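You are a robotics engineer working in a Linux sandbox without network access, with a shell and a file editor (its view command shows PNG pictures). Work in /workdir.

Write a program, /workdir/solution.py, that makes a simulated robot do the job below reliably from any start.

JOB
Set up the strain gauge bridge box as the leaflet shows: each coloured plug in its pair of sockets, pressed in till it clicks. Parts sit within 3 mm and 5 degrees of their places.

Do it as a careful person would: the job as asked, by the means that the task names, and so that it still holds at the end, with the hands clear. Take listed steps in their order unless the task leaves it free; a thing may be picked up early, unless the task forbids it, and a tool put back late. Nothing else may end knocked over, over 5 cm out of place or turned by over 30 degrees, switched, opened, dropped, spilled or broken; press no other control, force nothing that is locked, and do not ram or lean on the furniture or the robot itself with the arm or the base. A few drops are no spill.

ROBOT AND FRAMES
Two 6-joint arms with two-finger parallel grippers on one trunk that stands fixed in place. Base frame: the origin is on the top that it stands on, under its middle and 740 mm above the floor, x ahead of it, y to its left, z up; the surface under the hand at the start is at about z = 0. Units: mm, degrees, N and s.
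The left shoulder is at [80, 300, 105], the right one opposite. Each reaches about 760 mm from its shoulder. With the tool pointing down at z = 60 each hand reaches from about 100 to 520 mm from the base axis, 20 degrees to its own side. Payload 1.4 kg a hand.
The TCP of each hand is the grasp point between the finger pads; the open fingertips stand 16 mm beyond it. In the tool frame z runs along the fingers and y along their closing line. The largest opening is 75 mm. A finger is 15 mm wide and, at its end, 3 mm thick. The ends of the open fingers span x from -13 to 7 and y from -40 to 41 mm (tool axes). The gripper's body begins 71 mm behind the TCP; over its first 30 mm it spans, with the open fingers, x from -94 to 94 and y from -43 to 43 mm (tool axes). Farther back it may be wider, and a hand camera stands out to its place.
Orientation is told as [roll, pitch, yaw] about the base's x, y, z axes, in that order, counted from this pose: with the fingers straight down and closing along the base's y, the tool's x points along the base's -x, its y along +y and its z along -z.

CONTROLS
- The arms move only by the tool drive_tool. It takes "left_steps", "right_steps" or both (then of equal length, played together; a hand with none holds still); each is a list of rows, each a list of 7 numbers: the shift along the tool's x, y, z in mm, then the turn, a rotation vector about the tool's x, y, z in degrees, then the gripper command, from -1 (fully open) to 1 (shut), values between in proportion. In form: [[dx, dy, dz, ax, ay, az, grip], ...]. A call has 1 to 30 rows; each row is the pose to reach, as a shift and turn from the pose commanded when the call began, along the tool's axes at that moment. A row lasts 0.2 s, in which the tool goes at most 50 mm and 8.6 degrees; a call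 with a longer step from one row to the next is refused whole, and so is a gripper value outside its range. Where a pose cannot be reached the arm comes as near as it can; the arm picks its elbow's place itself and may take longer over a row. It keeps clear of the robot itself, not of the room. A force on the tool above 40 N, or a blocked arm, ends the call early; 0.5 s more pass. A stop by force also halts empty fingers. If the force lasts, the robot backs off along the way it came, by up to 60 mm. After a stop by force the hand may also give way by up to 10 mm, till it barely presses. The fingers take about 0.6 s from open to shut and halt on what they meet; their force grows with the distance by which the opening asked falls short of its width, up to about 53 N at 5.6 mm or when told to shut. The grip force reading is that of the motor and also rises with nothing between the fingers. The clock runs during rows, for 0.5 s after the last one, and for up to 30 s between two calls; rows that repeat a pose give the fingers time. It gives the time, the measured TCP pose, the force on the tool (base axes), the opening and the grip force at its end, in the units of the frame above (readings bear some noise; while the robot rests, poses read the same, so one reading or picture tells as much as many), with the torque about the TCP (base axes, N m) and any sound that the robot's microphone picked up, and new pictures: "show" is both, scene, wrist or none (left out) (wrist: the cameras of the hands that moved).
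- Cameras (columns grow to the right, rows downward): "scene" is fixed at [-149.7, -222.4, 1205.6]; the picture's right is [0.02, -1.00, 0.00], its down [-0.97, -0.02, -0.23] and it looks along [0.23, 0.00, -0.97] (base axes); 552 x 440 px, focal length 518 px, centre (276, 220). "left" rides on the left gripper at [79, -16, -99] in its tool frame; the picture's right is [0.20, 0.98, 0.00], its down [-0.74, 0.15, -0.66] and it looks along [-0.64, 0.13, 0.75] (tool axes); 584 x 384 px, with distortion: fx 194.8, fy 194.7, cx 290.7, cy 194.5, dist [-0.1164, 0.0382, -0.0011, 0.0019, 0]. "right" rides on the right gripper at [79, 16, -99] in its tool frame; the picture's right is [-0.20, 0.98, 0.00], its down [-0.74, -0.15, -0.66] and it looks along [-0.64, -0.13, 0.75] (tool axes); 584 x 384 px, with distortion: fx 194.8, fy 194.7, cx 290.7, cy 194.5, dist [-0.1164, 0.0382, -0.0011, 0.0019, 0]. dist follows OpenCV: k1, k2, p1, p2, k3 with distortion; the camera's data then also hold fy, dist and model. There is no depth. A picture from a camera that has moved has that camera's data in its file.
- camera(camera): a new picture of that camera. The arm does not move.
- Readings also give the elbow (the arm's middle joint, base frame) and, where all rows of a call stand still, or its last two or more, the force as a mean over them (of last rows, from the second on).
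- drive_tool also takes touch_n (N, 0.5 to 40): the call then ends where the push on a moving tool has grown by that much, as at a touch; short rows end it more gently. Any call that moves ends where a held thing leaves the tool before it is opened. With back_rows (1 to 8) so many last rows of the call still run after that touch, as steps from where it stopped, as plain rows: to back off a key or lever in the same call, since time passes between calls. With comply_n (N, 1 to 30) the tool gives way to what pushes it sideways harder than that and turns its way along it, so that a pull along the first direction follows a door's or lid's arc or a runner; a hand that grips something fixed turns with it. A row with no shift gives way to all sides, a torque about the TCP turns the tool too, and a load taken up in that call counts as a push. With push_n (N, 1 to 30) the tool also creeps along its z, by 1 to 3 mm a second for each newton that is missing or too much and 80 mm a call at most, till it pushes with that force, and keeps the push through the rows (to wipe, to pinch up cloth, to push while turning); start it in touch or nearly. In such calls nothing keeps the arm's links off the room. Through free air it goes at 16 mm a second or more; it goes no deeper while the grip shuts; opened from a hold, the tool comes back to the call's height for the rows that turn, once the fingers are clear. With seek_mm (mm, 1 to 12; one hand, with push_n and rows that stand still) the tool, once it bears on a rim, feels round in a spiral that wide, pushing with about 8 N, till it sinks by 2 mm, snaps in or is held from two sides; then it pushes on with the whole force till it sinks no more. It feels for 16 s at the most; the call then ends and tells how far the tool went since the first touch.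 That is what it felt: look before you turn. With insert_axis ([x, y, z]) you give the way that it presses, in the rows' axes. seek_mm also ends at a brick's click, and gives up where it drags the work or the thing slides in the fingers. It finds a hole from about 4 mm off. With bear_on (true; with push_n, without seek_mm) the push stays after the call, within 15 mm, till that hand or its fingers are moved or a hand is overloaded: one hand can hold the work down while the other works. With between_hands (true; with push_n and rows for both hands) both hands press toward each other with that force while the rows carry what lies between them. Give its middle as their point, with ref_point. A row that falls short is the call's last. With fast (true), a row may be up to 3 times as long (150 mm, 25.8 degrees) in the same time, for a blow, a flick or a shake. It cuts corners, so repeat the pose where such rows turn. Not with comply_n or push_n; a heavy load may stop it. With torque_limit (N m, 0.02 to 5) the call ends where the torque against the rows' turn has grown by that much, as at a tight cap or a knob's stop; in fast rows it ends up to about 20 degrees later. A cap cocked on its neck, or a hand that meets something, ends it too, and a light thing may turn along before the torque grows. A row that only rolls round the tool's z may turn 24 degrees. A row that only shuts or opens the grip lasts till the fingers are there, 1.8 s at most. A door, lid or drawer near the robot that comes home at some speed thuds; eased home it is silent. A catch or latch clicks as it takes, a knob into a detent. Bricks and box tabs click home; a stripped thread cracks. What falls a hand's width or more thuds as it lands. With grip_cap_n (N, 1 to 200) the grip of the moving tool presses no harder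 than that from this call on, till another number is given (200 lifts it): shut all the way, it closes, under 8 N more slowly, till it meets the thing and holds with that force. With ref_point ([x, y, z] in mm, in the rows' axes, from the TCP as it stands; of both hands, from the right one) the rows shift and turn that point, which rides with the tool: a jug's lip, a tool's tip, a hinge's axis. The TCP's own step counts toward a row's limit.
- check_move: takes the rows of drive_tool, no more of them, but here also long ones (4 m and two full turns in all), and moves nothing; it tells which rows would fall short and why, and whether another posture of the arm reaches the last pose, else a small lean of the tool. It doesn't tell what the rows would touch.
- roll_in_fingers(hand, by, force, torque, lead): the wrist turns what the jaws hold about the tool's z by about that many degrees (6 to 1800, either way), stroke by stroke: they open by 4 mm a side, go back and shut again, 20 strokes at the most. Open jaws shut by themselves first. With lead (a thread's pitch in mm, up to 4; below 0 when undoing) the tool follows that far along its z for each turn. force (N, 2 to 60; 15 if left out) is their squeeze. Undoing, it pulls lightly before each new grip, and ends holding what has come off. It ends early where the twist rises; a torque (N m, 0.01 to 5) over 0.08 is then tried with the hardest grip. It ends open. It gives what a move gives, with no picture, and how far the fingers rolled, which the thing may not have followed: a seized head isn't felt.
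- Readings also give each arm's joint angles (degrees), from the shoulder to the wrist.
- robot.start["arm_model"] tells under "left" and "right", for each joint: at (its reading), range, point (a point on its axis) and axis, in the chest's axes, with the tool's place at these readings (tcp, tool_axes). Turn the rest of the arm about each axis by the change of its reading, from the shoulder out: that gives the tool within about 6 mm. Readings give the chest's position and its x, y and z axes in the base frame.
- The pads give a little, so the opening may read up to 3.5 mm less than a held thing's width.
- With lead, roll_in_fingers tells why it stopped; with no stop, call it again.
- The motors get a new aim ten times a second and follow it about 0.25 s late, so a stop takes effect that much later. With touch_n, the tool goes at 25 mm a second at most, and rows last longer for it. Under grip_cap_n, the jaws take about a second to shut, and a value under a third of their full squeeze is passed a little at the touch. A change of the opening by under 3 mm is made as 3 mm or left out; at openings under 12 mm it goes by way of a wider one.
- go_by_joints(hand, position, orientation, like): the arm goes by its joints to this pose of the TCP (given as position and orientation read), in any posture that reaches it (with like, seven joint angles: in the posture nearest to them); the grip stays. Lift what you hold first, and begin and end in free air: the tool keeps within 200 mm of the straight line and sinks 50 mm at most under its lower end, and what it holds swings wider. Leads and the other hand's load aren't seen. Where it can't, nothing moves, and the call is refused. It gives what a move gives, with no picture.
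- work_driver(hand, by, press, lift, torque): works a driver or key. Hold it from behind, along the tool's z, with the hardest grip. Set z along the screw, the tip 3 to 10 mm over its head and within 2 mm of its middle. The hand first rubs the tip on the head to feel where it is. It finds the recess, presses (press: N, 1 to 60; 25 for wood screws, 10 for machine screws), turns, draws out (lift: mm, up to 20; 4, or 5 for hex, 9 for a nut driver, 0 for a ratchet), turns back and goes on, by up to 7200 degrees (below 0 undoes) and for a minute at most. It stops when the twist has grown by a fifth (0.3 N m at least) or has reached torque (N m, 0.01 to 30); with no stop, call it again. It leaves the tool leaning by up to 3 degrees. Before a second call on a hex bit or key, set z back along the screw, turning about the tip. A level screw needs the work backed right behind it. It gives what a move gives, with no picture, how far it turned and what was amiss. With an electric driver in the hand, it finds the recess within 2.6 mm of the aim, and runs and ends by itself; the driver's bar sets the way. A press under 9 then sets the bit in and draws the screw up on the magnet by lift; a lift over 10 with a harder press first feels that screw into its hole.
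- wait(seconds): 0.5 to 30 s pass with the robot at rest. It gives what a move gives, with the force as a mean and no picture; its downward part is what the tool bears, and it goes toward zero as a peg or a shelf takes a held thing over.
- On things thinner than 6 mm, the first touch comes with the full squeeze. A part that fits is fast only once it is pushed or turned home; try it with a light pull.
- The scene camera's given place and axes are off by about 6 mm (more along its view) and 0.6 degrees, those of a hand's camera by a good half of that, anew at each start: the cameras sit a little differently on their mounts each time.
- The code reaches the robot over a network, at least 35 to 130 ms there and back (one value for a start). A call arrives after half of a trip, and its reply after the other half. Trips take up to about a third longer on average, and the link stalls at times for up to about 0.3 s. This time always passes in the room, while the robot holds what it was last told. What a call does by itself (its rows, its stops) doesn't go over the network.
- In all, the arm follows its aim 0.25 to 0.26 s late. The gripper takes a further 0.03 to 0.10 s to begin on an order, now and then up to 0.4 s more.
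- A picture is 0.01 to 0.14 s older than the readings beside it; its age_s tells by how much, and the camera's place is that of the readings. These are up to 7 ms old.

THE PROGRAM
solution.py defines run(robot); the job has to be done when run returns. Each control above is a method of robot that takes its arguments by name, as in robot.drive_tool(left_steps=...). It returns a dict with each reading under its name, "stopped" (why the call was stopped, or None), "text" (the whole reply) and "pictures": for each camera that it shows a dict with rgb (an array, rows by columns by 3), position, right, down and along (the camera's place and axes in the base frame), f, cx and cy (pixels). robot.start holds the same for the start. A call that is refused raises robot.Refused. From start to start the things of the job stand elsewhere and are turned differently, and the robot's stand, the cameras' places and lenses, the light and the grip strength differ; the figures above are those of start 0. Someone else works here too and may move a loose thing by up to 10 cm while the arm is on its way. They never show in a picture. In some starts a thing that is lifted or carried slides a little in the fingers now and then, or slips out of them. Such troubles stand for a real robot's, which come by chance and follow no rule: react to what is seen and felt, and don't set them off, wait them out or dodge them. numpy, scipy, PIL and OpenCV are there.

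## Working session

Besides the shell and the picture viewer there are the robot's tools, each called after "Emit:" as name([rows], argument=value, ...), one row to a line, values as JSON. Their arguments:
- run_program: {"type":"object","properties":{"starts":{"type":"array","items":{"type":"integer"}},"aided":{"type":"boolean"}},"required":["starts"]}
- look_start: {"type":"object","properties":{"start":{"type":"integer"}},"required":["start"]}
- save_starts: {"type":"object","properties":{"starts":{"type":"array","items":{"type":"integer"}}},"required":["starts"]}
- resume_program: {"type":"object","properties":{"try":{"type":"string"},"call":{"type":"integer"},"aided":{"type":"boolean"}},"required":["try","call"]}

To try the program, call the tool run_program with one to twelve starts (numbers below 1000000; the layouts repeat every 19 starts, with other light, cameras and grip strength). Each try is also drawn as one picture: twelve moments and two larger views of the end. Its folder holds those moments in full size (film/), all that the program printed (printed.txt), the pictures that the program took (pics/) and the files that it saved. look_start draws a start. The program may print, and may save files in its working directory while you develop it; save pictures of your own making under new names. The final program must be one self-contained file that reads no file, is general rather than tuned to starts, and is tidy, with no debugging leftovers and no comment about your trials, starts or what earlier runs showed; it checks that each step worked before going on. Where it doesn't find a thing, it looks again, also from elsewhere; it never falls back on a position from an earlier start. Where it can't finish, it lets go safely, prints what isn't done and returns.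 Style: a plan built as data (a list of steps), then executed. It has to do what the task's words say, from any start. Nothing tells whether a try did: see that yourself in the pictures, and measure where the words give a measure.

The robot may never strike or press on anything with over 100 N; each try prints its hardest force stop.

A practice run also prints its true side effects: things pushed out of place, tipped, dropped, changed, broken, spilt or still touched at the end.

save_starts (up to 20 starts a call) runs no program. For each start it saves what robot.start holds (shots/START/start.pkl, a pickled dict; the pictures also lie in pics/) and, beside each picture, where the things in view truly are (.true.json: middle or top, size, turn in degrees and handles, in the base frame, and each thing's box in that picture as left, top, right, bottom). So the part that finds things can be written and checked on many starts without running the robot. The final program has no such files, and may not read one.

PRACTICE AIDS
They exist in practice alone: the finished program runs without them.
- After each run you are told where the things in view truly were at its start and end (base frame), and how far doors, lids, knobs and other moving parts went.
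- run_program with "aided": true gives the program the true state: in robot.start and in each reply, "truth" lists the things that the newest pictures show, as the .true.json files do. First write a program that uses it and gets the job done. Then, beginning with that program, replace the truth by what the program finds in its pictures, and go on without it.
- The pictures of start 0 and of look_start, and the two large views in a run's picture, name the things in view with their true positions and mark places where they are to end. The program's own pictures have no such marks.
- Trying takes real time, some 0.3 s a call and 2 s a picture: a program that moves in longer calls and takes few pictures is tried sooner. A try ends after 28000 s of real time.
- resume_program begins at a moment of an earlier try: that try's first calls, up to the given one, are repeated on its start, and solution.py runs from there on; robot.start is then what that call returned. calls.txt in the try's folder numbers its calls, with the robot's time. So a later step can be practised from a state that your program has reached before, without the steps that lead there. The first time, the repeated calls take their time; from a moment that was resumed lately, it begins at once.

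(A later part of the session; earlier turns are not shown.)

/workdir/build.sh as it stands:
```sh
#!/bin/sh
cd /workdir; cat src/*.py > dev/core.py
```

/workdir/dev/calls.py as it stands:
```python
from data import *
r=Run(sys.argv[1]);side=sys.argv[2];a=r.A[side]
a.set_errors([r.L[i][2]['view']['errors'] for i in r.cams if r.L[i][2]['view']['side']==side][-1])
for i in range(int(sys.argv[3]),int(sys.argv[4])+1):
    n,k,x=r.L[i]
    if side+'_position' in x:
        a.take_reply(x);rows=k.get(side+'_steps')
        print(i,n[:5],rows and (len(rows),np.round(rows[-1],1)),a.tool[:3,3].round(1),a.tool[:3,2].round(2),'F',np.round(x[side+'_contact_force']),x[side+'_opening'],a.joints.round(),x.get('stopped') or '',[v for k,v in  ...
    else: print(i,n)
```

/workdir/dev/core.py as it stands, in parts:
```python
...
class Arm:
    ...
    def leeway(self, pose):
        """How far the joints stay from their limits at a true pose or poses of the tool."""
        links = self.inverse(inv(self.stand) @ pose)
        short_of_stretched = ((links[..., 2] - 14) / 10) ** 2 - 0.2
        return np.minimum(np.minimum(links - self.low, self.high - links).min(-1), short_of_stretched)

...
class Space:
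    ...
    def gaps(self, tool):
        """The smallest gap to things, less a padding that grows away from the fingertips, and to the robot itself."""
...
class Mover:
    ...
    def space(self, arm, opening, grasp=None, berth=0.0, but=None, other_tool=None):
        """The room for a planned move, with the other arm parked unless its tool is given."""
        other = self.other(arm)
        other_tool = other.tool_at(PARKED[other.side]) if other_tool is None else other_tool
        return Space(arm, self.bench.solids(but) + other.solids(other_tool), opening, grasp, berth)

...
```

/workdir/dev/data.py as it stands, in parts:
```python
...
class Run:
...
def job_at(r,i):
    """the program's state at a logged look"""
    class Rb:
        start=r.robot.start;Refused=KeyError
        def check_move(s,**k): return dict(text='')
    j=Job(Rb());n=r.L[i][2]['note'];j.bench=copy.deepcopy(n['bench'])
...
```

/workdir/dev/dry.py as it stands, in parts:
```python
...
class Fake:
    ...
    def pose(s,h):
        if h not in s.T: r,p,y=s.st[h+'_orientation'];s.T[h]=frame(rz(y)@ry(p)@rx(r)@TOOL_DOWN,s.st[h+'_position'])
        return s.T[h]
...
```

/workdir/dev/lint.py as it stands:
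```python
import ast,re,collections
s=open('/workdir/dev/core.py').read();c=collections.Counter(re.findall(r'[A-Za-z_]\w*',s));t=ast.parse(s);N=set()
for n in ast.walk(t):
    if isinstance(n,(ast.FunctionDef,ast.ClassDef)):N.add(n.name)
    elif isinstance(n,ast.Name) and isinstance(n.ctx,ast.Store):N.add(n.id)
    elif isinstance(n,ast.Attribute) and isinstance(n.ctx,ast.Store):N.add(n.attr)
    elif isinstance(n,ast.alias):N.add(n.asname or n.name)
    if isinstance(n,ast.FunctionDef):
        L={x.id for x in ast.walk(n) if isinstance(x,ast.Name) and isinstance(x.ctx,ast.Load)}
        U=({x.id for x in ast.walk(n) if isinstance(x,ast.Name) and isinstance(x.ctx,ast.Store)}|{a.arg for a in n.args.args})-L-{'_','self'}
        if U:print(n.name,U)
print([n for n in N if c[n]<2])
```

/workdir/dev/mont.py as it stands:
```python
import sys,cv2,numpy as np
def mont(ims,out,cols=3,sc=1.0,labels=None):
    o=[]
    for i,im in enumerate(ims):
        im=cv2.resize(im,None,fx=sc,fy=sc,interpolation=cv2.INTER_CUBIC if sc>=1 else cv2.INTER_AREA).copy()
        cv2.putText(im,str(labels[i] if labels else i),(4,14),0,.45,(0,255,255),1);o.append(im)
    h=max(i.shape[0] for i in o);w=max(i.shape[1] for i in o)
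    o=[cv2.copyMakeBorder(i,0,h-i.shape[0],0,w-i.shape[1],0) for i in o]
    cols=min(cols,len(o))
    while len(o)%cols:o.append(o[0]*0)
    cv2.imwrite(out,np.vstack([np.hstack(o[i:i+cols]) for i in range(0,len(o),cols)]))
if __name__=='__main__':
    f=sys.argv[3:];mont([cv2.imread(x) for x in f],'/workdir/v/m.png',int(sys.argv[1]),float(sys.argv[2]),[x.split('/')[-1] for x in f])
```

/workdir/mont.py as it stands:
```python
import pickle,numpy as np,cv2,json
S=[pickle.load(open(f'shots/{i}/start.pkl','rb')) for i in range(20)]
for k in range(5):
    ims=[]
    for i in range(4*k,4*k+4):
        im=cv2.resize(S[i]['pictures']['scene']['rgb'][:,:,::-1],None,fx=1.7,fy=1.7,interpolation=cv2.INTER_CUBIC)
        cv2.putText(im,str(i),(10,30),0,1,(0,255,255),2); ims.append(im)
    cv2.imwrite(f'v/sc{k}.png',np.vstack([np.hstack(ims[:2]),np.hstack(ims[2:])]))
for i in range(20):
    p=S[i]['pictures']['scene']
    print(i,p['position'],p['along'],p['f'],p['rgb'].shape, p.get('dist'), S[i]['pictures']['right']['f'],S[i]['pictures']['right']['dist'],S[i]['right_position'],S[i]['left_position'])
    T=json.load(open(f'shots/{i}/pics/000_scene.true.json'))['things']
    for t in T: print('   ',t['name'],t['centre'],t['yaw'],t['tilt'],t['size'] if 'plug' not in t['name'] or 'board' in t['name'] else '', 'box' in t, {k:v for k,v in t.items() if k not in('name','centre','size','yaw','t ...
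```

Emit:
run_program(starts=[60,61,65,66], aided=true)

```text
start 60: the program ran to its end; ended at 2067 s after 1284 calls; force stops 0; side effects: none; picture: runs/027_start60/film.png
truly, at the start (base frame, mm): bridge box middle [285.0, -255.0, 24.0], turned -90.0 degrees; black link plug middle [317.0, -45.0, 31.0], turned -89.0 degrees; blue dummy plug middle [312.0, -464.0, 31.0], turned -90.0 degrees; yellow shunt plug middle [149.0, -109.0, 8.0], turned -16.0 degrees; white gain plug middle [86.0, -140.0, 8.0], turned -93.0 degrees; black link plug middle [158.0, -486.0, 8.0], turned -165.0 degrees; green dummy plug middle [124.0, -3.0, 8.0], turned 88.0 degrees; red shunt plug middle [172.0, -321.0, 8.0], turned 6.0 degrees; orange gain plug middle [315.0, 27.0, 31.0], turned -89.0 degrees; black link plug middle [409.0, -164.0, 8.0], turned 122.0 degrees; red shunt plug middle [312.0, -536.0, 31.0], turned -90.0 degrees; white gain plug middle [341.0, -455.0, 14.0], turned -4.0 degrees; leaflet middle [570.0, -229.0, 133.0], turned -91.0 degrees; resistor board middle [310.0, -500.0, 11.0], turned -90.0 degrees; plug board middle [314.0, -9.0, 11.0], turned -89.0 degrees
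truly, at the end (base frame, mm): bridge box middle [285.0, -255.0, 24.0], turned -90.0 degrees; black link plug middle [319.0, -171.0, 57.0], turned -90.0 degrees; blue dummy plug middle [319.0, -227.0, 57.0], turned 90.0 degrees; yellow shunt plug middle [319.0, -283.0, 57.0], turned -90.0 degrees; white gain plug middle [319.0, -339.0, 57.0], turned -90.0 degrees; black link plug middle [277.0, -171.0, 58.0], turned 90.0 degrees; green dummy plug middle [277.0, -227.0, 57.0], turned -90.0 degrees; red shunt plug middle [235.0, -283.0, 58.0], turned 90.0 degrees; orange gain plug middle [277.0, -339.0, 57.0], turned -90.0 degrees; black link plug middle [235.0, -171.0, 57.0], turned -90.0 degrees; red shunt plug middle [277.0, -283.0, 57.0], turned -90.0 degrees; white gain plug middle [235.0, -340.0, 58.0], turned -90.0 degrees; resistor board middle [310.0, -500.0, 11.0], turned -91.0 degrees; leaflet middle [570.0, -229.0, 133.0], turned -91.0 degrees; plug board middle [314.0, -9.0, 11.0], turned -89.0 degrees

start 61: the program ran to its end; ended at 2017 s after 1161 calls; force stops 0; side effects: none; picture: runs/027_start61/film.png
truly, at the start (base frame, mm): bridge box middle [285.0, -155.0, 24.0], turned -90.0 degrees; black link plug middle [310.0, 52.0, 31.0], turned -95.0 degrees; blue dummy plug middle [312.0, -364.0, 31.0], turned -90.0 degrees; yellow shunt plug middle [395.0, -38.0, 8.0], turned 104.0 degrees; white gain plug middle [407.0, -110.0, 8.0], turned 120.0 degrees; black link plug middle [428.0, -410.0, 8.0], turned 97.0 degrees; green dummy plug middle [351.0, 225.0, 8.0], turned -108.0 degrees; red shunt plug middle [184.0, -351.0, 10.0], turned 77.0 degrees; orange gain plug middle [315.0, 124.0, 31.0], turned -95.0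 degrees; black link plug middle [437.0, 97.0, 11.0], turned -21.0 degrees; red shunt plug middle [312.0, -436.0, 31.0], turned -90.0 degrees; white gain plug middle [157.0, -115.0, 8.0], turned -147.0 degrees; resistor board middle [310.0, -400.0, 11.0], turned -90.0 degrees; leaflet middle [583.0, -194.0, 133.0], turned -85.0 degrees; plug board middle [310.0, 88.0, 11.0], turned -95.0 degrees
truly, at the end (base frame, mm): bridge box middle [285.0, -155.0, 24.0], turned -90.0 degrees; black link plug middle [319.0, -71.0, 57.0], turned -90.0 degrees; blue dummy plug middle [319.0, -127.0, 57.0], turned -90.0 degrees; yellow shunt plug middle [319.0, -183.0, 57.0], turned -90.0 degrees; white gain plug middle [235.0, -239.0, 57.0], turned 90.0 degrees; black link plug middle [277.0, -71.0, 57.0], turned 90.0 degrees; green dummy plug middle [277.0, -127.0, 57.0], turned 90.0 degrees; red shunt plug middle [235.0, -183.0, 57.0], turned -90.0 degrees; orange gain plug middle [277.0, -239.0, 57.0], turned 90.0 degrees; black link plug middle [235.0, -71.0, 57.0], turned -90.0 degrees; red shunt plug middle [277.0, -183.0, 57.0], turned -90.0 degrees; white gain plug middle [319.0, -239.0, 57.0], turned -90.0 degrees; resistor board middle [309.0, -400.0, 11.0], turned -90.0 degrees; plug board middle [310.0, 88.0, 11.0], turned -95.0 degrees; leaflet middle [583.0, -194.0, 133.0], turned -85.0 degrees

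start 65: the program ran to its end; ended at 1946 s after 1170 calls; force stops 1, the hardest at 40 N; side effects: none; picture: runs/027_start65/film.png
truly, at the start (base frame, mm): bridge box middle [285.0, -155.0, 24.0], turned -90.0 degrees; black link plug middle [306.0, 57.0, 31.0], turned -94.0 degrees; blue dummy plug middle [312.0, -364.0, 31.0], turned -90.0 degrees; yellow shunt plug middle [147.0, -85.0, 8.0], turned -168.0 degrees; white gain plug middle [380.0, -2.0, 12.0], turned -147.0 degrees; black link plug middle [413.0, -224.0, 8.0], turned -88.0 degrees; green dummy plug middle [186.0, 107.0, 11.0], turned 70.0 degrees; red shunt plug middle [155.0, -290.0, 8.0], turned -130.0 degrees; orange gain plug middle [311.0, 129.0, 31.0], turned -94.0 degrees; black link plug middle [408.0, -100.0, 8.0], turned 102.0 degrees; red shunt plug middle [312.0, -436.0, 31.0], turned -90.0 degrees; white gain plug middle [217.0, -307.0, 10.0], turned 10.0 degrees; resistor board middle [310.0, -400.0, 11.0], turned -90.0 degrees; leaflet middle [556.0, -158.0, 133.0], turned -89.0 degrees; plug board middle [307.0, 93.0, 11.0], turned -94.0 degrees
truly, at the end (base frame, mm): bridge box middle [285.0, -155.0, 24.0], turned -90.0 degrees; black link plug middle [277.0, -71.0, 57.0], turned -90.0 degrees; blue dummy plug middle [319.0, -128.0, 58.0], turned 90.0 degrees; yellow shunt plug middle [319.0, -183.0, 57.0], turned -90.0 degrees; white gain plug middle [319.0, -239.0, 57.0], turned 90.0 degrees; black link plug middle [319.0, -71.0, 57.0], turned 90.0 degrees; green dummy plug middle [277.0, -127.0, 58.0], turned -90.0 degrees; red shunt plug middle [235.0, -183.0, 57.0], turned -90.0 degrees; orange gain plug middle [277.0, -239.0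, 57.0], turned 90.0 degrees; black link plug middle [235.0, -70.0, 57.0], turned 90.0 degrees; red shunt plug middle [277.0, -183.0, 57.0], turned -90.0 degrees; white gain plug middle [235.0, -239.0, 57.0], turned -90.0 degrees; resistor board middle [310.0, -400.0, 11.0], turned -90.0 degrees; plug board middle [306.0, 93.0, 11.0], turned -94.0 degrees; leaflet middle [556.0, -158.0, 133.0], turned -89.0 degrees

start 66: the program ran to its end; ended at 2068 s after 1285 calls; force stops 0; side effects: none; picture: runs/027_start66/film.png
truly, at the start (base frame, mm): bridge box middle [285.0, -155.0, 24.0], turned -90.0 degrees; black link plug middle [312.0, 54.0, 31.0], turned -90.0 degrees; blue dummy plug middle [312.0, -364.0, 31.0], turned -90.0 degrees; yellow shunt plug middle [203.0, 90.0, 14.0], turned 126.0 degrees; white gain plug middle [417.0, -99.0, 8.0], turned 115.0 degrees; black link plug middle [409.0, -260.0, 8.0], turned 127.0 degrees; green dummy plug middle [180.0, -210.0, 8.0], turned 176.0 degrees; red shunt plug middle [301.0, -495.0, 11.0], turned 158.0 degrees; orange gain plug middle [312.0, 126.0, 31.0], turned -90.0 degrees; black link plug middle [152.0, -12.0, 8.0], turned -141.0 degrees; red shunt plug middle [312.0, -436.0, 31.0], turned -90.0 degrees; white gain plug middle [165.0, -303.0, 8.0], turned 4.0 degrees; resistor board middle [310.0, -400.0, 11.0], turned -90.0 degrees; leaflet middle [563.0, -146.0, 133.0], turned -92.0 degrees; plug board middle [310.0, 90.0, 11.0], turned -90.0 degrees
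truly, at the end (base frame, mm): bridge box middle [285.0, -155.0, 24.0], turned -90.0 degrees; black link plug middle [277.0, -71.0, 57.0], turned -90.0 degrees; blue dummy plug middle [319.0, -127.0, 57.0], turned -90.0 degrees; yellow shunt plug middle [319.0, -184.0, 58.0], turned -90.0 degrees; white gain plug middle [319.0, -239.0, 57.0], turned -90.0 degrees; black link plug middle [235.0, -71.0, 57.0], turned 90.0 degrees; green dummy plug middle [277.0, -127.0, 57.0], turned -90.0 degrees; red shunt plug middle [235.0, -183.0, 57.0], turned -90.0 degrees; orange gain plug middle [277.0, -239.0, 57.0], turned -90.0 degrees; black link plug middle [319.0, -71.0, 57.0], turned -90.0 degrees; red shunt plug middle [277.0, -183.0, 57.0], turned -90.0 degrees; white gain plug middle [235.0, -239.0, 57.0], turned 90.0 degrees; resistor board middle [310.0, -400.0, 11.0], turned -90.0 degrees; plug board middle [310.0, 90.0, 11.0], turned -90.0 degrees; leaflet middle [563.0, -146.0, 133.0], turned -92.0 degrees
```

```bash
cd /workdir; ./sm 027
```

```text
027_start60 cal3.5/3.4 S11@93 bla:rW>! blu:rW> <<133 INJECT aside>> <<141 the plug lost>> S10@185 blu:rN_ blu:lNH>! <<259 INJECT rake>> S9@311 yel:lNH>x@358! whi:lN <<382 BODY 4.0>> whi:lNH>! bla:rN_ bla:lNH> <<521 INJECT high>>  S7@571 bla:lNH>! gre:rN_ gre:lNH>! red:rW>! ora:rW>! bla:rN_ bla:lNH> <<825 INJECT drop>>  S3@873 bla:rLH_ bla:lNH>! S2@1016 red:rN_ red:lNH> <<1075 INJECT drop>>  S2@1120 red:rL_ red:lNH>! whi:rL_ whi:lNH>x@1254! DONE sim 2067 real 2294 cpu 308 
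027_start61 cal3.7/3.2 S11@93 bla:lW>! blu:rW> <<131 INJECT aside>> <<139 the plug lost>> S10@199 blu:lNH>! yel:lNH>! <<294 INJECT rake>> S8@353 whi:lNH>! bla:rNH>! gre:lNH>! red:rW>! ora:rW> <<525 INJECT drop>>  S4@567 ora:rW <<587 the plug lost>> S4@624 ora:rN_ ora:lNH>x@687! bla:lNH> <<735 INJECT drop>>  S3@827 bla:lN <<831 the black plug has moved>> bla:rL <<837 the black plug has moved>> bla:rL <<845 the black plug has moved>> bla:rLH_ bla:lNH>! red:rN_ red:lNH>! whi:rN_ whi:lNH> <<1076 INJECT high>>  S1@1108 whi:lNH>! DONE sim 2017 real 2230 cpu 330 bla0.63 blu0.62 bla0.47 
027_start65 cal3.4/3.5 S11@109 bla:rNH>! blu:rW> <<168 INJECT aside>> <<174 the plug lost>> S10@218 blu:rN_ blu:lNH>! yel:lNH>! <<350 INJECT rake>> S8@397 whi:lNH>! bla:lW>! gre:lNH> <<505 INJECT drop>>  S6@544 gre:rLH_ gre:lNH>! red:rW>! ora:rW> <<675 INJECT drop>>  S4@717 ora:rN_ ora:lNH>! bla:rN <<800 the black plug lost>> S3@834 bla:rNH>x@873! <<912 no hand can get at the red plug>> S2@939 red:rN <<944 the arm was blocked (arm near the robot's body); the commanded pose is now the measured one>> red:rN_ red:lNH>! whi:rN_ whi:lNH> <<1081 INJECT high>>  S1@1110 whi:lNH>! DONE sim 1946 real 2171 cpu 297 bla0.55 
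027_start66 cal3.4/2.7 S11@99 bla:lNH>! blu:rW> <<160 INJECT aside>> <<166 the plug lost>> S10@208 blu:rN_ blu:lNH>! <<283 INJECT rake>> S9@336 yel:lNH>! whi:rN <<399 BODY 6.0>> whi:rN_ whi:lNH>! bla:lW> <<537 INJECT drop>>  S7@577 bla:rNH>! gre:rL_ gre:lNH> <<688 INJECT drop>>  S6@733 gre:lNH>! red:rW>! ora:rW>! bla:rNH>! red:rN_ red:lNH>! whi:rN <<962 BODY 6.0>> whi:rN_ whi:lNH> <<1063 INJECT high>> <<1064 heard thud>>  S0 ['white']@1125 <<1125 the white plug lost>> S0 ['white']@1191 <<1191 the white plug lost>> S1@1232 whi:lNH>! DONE sim 2068 real 2262 cpu 339 whi0.67 whi0.47 whi0.49 whi0.54 
```

```bash
cd /workdir; ./tr 027_start65 936 975 'seek' | cut -c1-150; ./py dev/calls.py 027_start65 right 940 944 | cut -c1-200; cat > /tmp/a.py <<'E'
from data import *
import re
r=Run('027_start65');c=Counter()
for k in range(884,913):
    n,kw,x=r.L[k]
    if n=='check_move': c[list(kw)[0][0],re.sub(r'\.0 mm and [\d.]+ degrees','',x['text'][40:150])[:85]]+=1
[print('  ',v,k) for k,v in list(c.items())[:12]]
j=job_at(r,[i for i in r.cams if i<912][-1]);b=j.bench
for a in j.arms:a.plug=a.grasp=None;print(a.errors[:6])
p=[p for p in b.loose if p.colour=='red'][0];print(p.pose[:3,3],p.pose[:3,2])
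for a in j.arms:
    o=[]
    for g in j.side_grasps:
        t=p.pose@g.tool
        if a.leeway(t)>2.5 and t[2,2]<-.3:
            x=j.space(a,g.width+7,but=p).gaps(t)
            if x[0]>1.5:o.append((round(x[1]),round(x[0]),g.width,round(g.cost),round(a.leeway(t)),round(-t[2,2],2)))
    print(a.side,len(o),sorted(o)[::-1][:4])
E
./py /tmp/a.py | cut -c1-260
```

```text
[937 1587s] consider red 0.98 [ 150. -286.    8.] err [0.2 0.5 0.7] tilt -2 yaw -0
[939 1595s] consider white 0.76 [ 220. -315.   11.] err [-1.3  0.  -1.2] tilt 1 yaw 1
[939 1595s] surveyed 2 []
[942 1595s] take_up red right 34.0 0.5 41.0 [ 150. -286.    8.]
[944 1609s] PRINT plug red into shunt 3: the right arm stopped: stopped in row 17 (right hand): the arm was blocked (arm near the robot's body); the c
[949 1611s] take_up red right 34.0 6.1 43.0 [ 150. -286.    8.]
[951 1622s]   refit pick 1.03 [ 0.2  0.5  0.   1.   0.1 -0. ] err [ 0.  -0.1  0.7] tilt -1 yaw -0
[954 1625s]   refit pick 1.03 [-0.1  0.3 -0.2  0.8  0.3  0.1] err [ 0.1 -0.5  0.8] tilt 0 yaw 0
[959 1630s]   opening 33.8
[961 1632s]   refit held 0.97 [-0.1  0.4 -0.2  0.9  0.2 -0.5] err [ 0.9 -1.2 -0.1] tilt 1 yaw -2
[964 1632s] lay_down right [118.  64.   9.]
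[967 1639s]   refit held 1.04 [ 0.5  0.6  0.   1.4  0.1 -0.2] err [ 0.6 -1.  -1.6] tilt 1 yaw -1
[972 1645s]   refit lay 1.12 [ 1.6  0.4 -0.6  0.6  1.7  0.1] err [ 0.7 -0.5 -1.6] tilt 1 yaw -0
[975 1645s] take_up red left 34.0 0.3 50.0 [120.  61.   8.]
940 check_move
941 check_move
942 check_move
943 drive (17, array([  7.6, 107.4,  39.4, -23.4,   6.2,  99.1,  -0.1])) [ 170.  -288.5   97.2] [-0.04  0.01 -1.  ] F [-1.  1. -1.] 40.9 [ -6. -24. 130.  79.  90.  33.] stopped in row 17 (right hand):
944 go_by None [ 170.3 -288.6   97.2] [-0.03  0.01 -1.  ] F [-1. -0. -1.] 40.9 [ -6. -24. 130.  79.  90.  33.]  
   2 ('r', "1: the arm would meet the robot's body; short by 37; no clear posture reaches the las")
   1 ('r', '1: the arm would meet the other arm; short by 33; no clear posture reaches the last p')
   2 ('r', '1: the arm would meet the other arm; short by 34; no clear posture reaches the last p')
   1 ('r', "1: the arm would meet the robot's body; short by 23; no clear posture reaches the las")
   1 ('r', "1: the arm would meet the robot's body; short by 19; no clear posture reaches the las")
   1 ('r', "1: the arm would meet the robot's body; short by 69; no clear posture reaches the las")
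   1 ('r', '1: the arm would meet the other arm; short by 38; no clear posture reaches the last p')
   1 ('r', '1: the arm would meet the other arm; short by 40; no clear posture reaches the last p')
   1 ('r', '1: the arm would meet the other arm; short by 41; no clear posture reaches the last p')
   1 ('r', '1: the arm would meet the other arm; short by 19; no clear posture reaches the last p')
   2 ('r', '1: the arm would meet the other arm; short by 20; no clear posture reaches the last p')
   1 ('r', "1: the arm would meet the robot's body; short by 43; no clear posture reaches the las")
[ 0.    0.11 -0.94 -1.66 -0.11  1.12]
[-0.    0.77 -0.63  0.36 -0.08 -3.05]
[ 149.45 -285.79    5.83] [-0.76  0.64  0.  ]
right 27 [(5, 3, 34.0, 2, 25, np.float64(1.0)), (3, 3, 34.0, 4, 26, np.float64(1.0)), (1, 2, 46.0, 14, 24, np.float64(0.99)), (1, 2, 34.0, 6, 25, np.float64(0.98))]
left 0 []
```

```bash
cd /workdir && wc -l src/*.py && ./build.sh && python3 dev/lint.py; awk 'length>120' dev/core.py | head
```

```text
  147 src/a_geometry.py
  101 src/b_things.py
  281 src/c_arm.py
   81 src/d_view.py
  135 src/e_sockets.py
  150 src/f_shapes.py
   80 src/g_plugs.py
  135 src/h_space.py
   49 src/i_mover.py
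  337 src/j_watcher.py
  393 src/k_worker.py
   87 src/l_job.py
 1976 total
['run']
```

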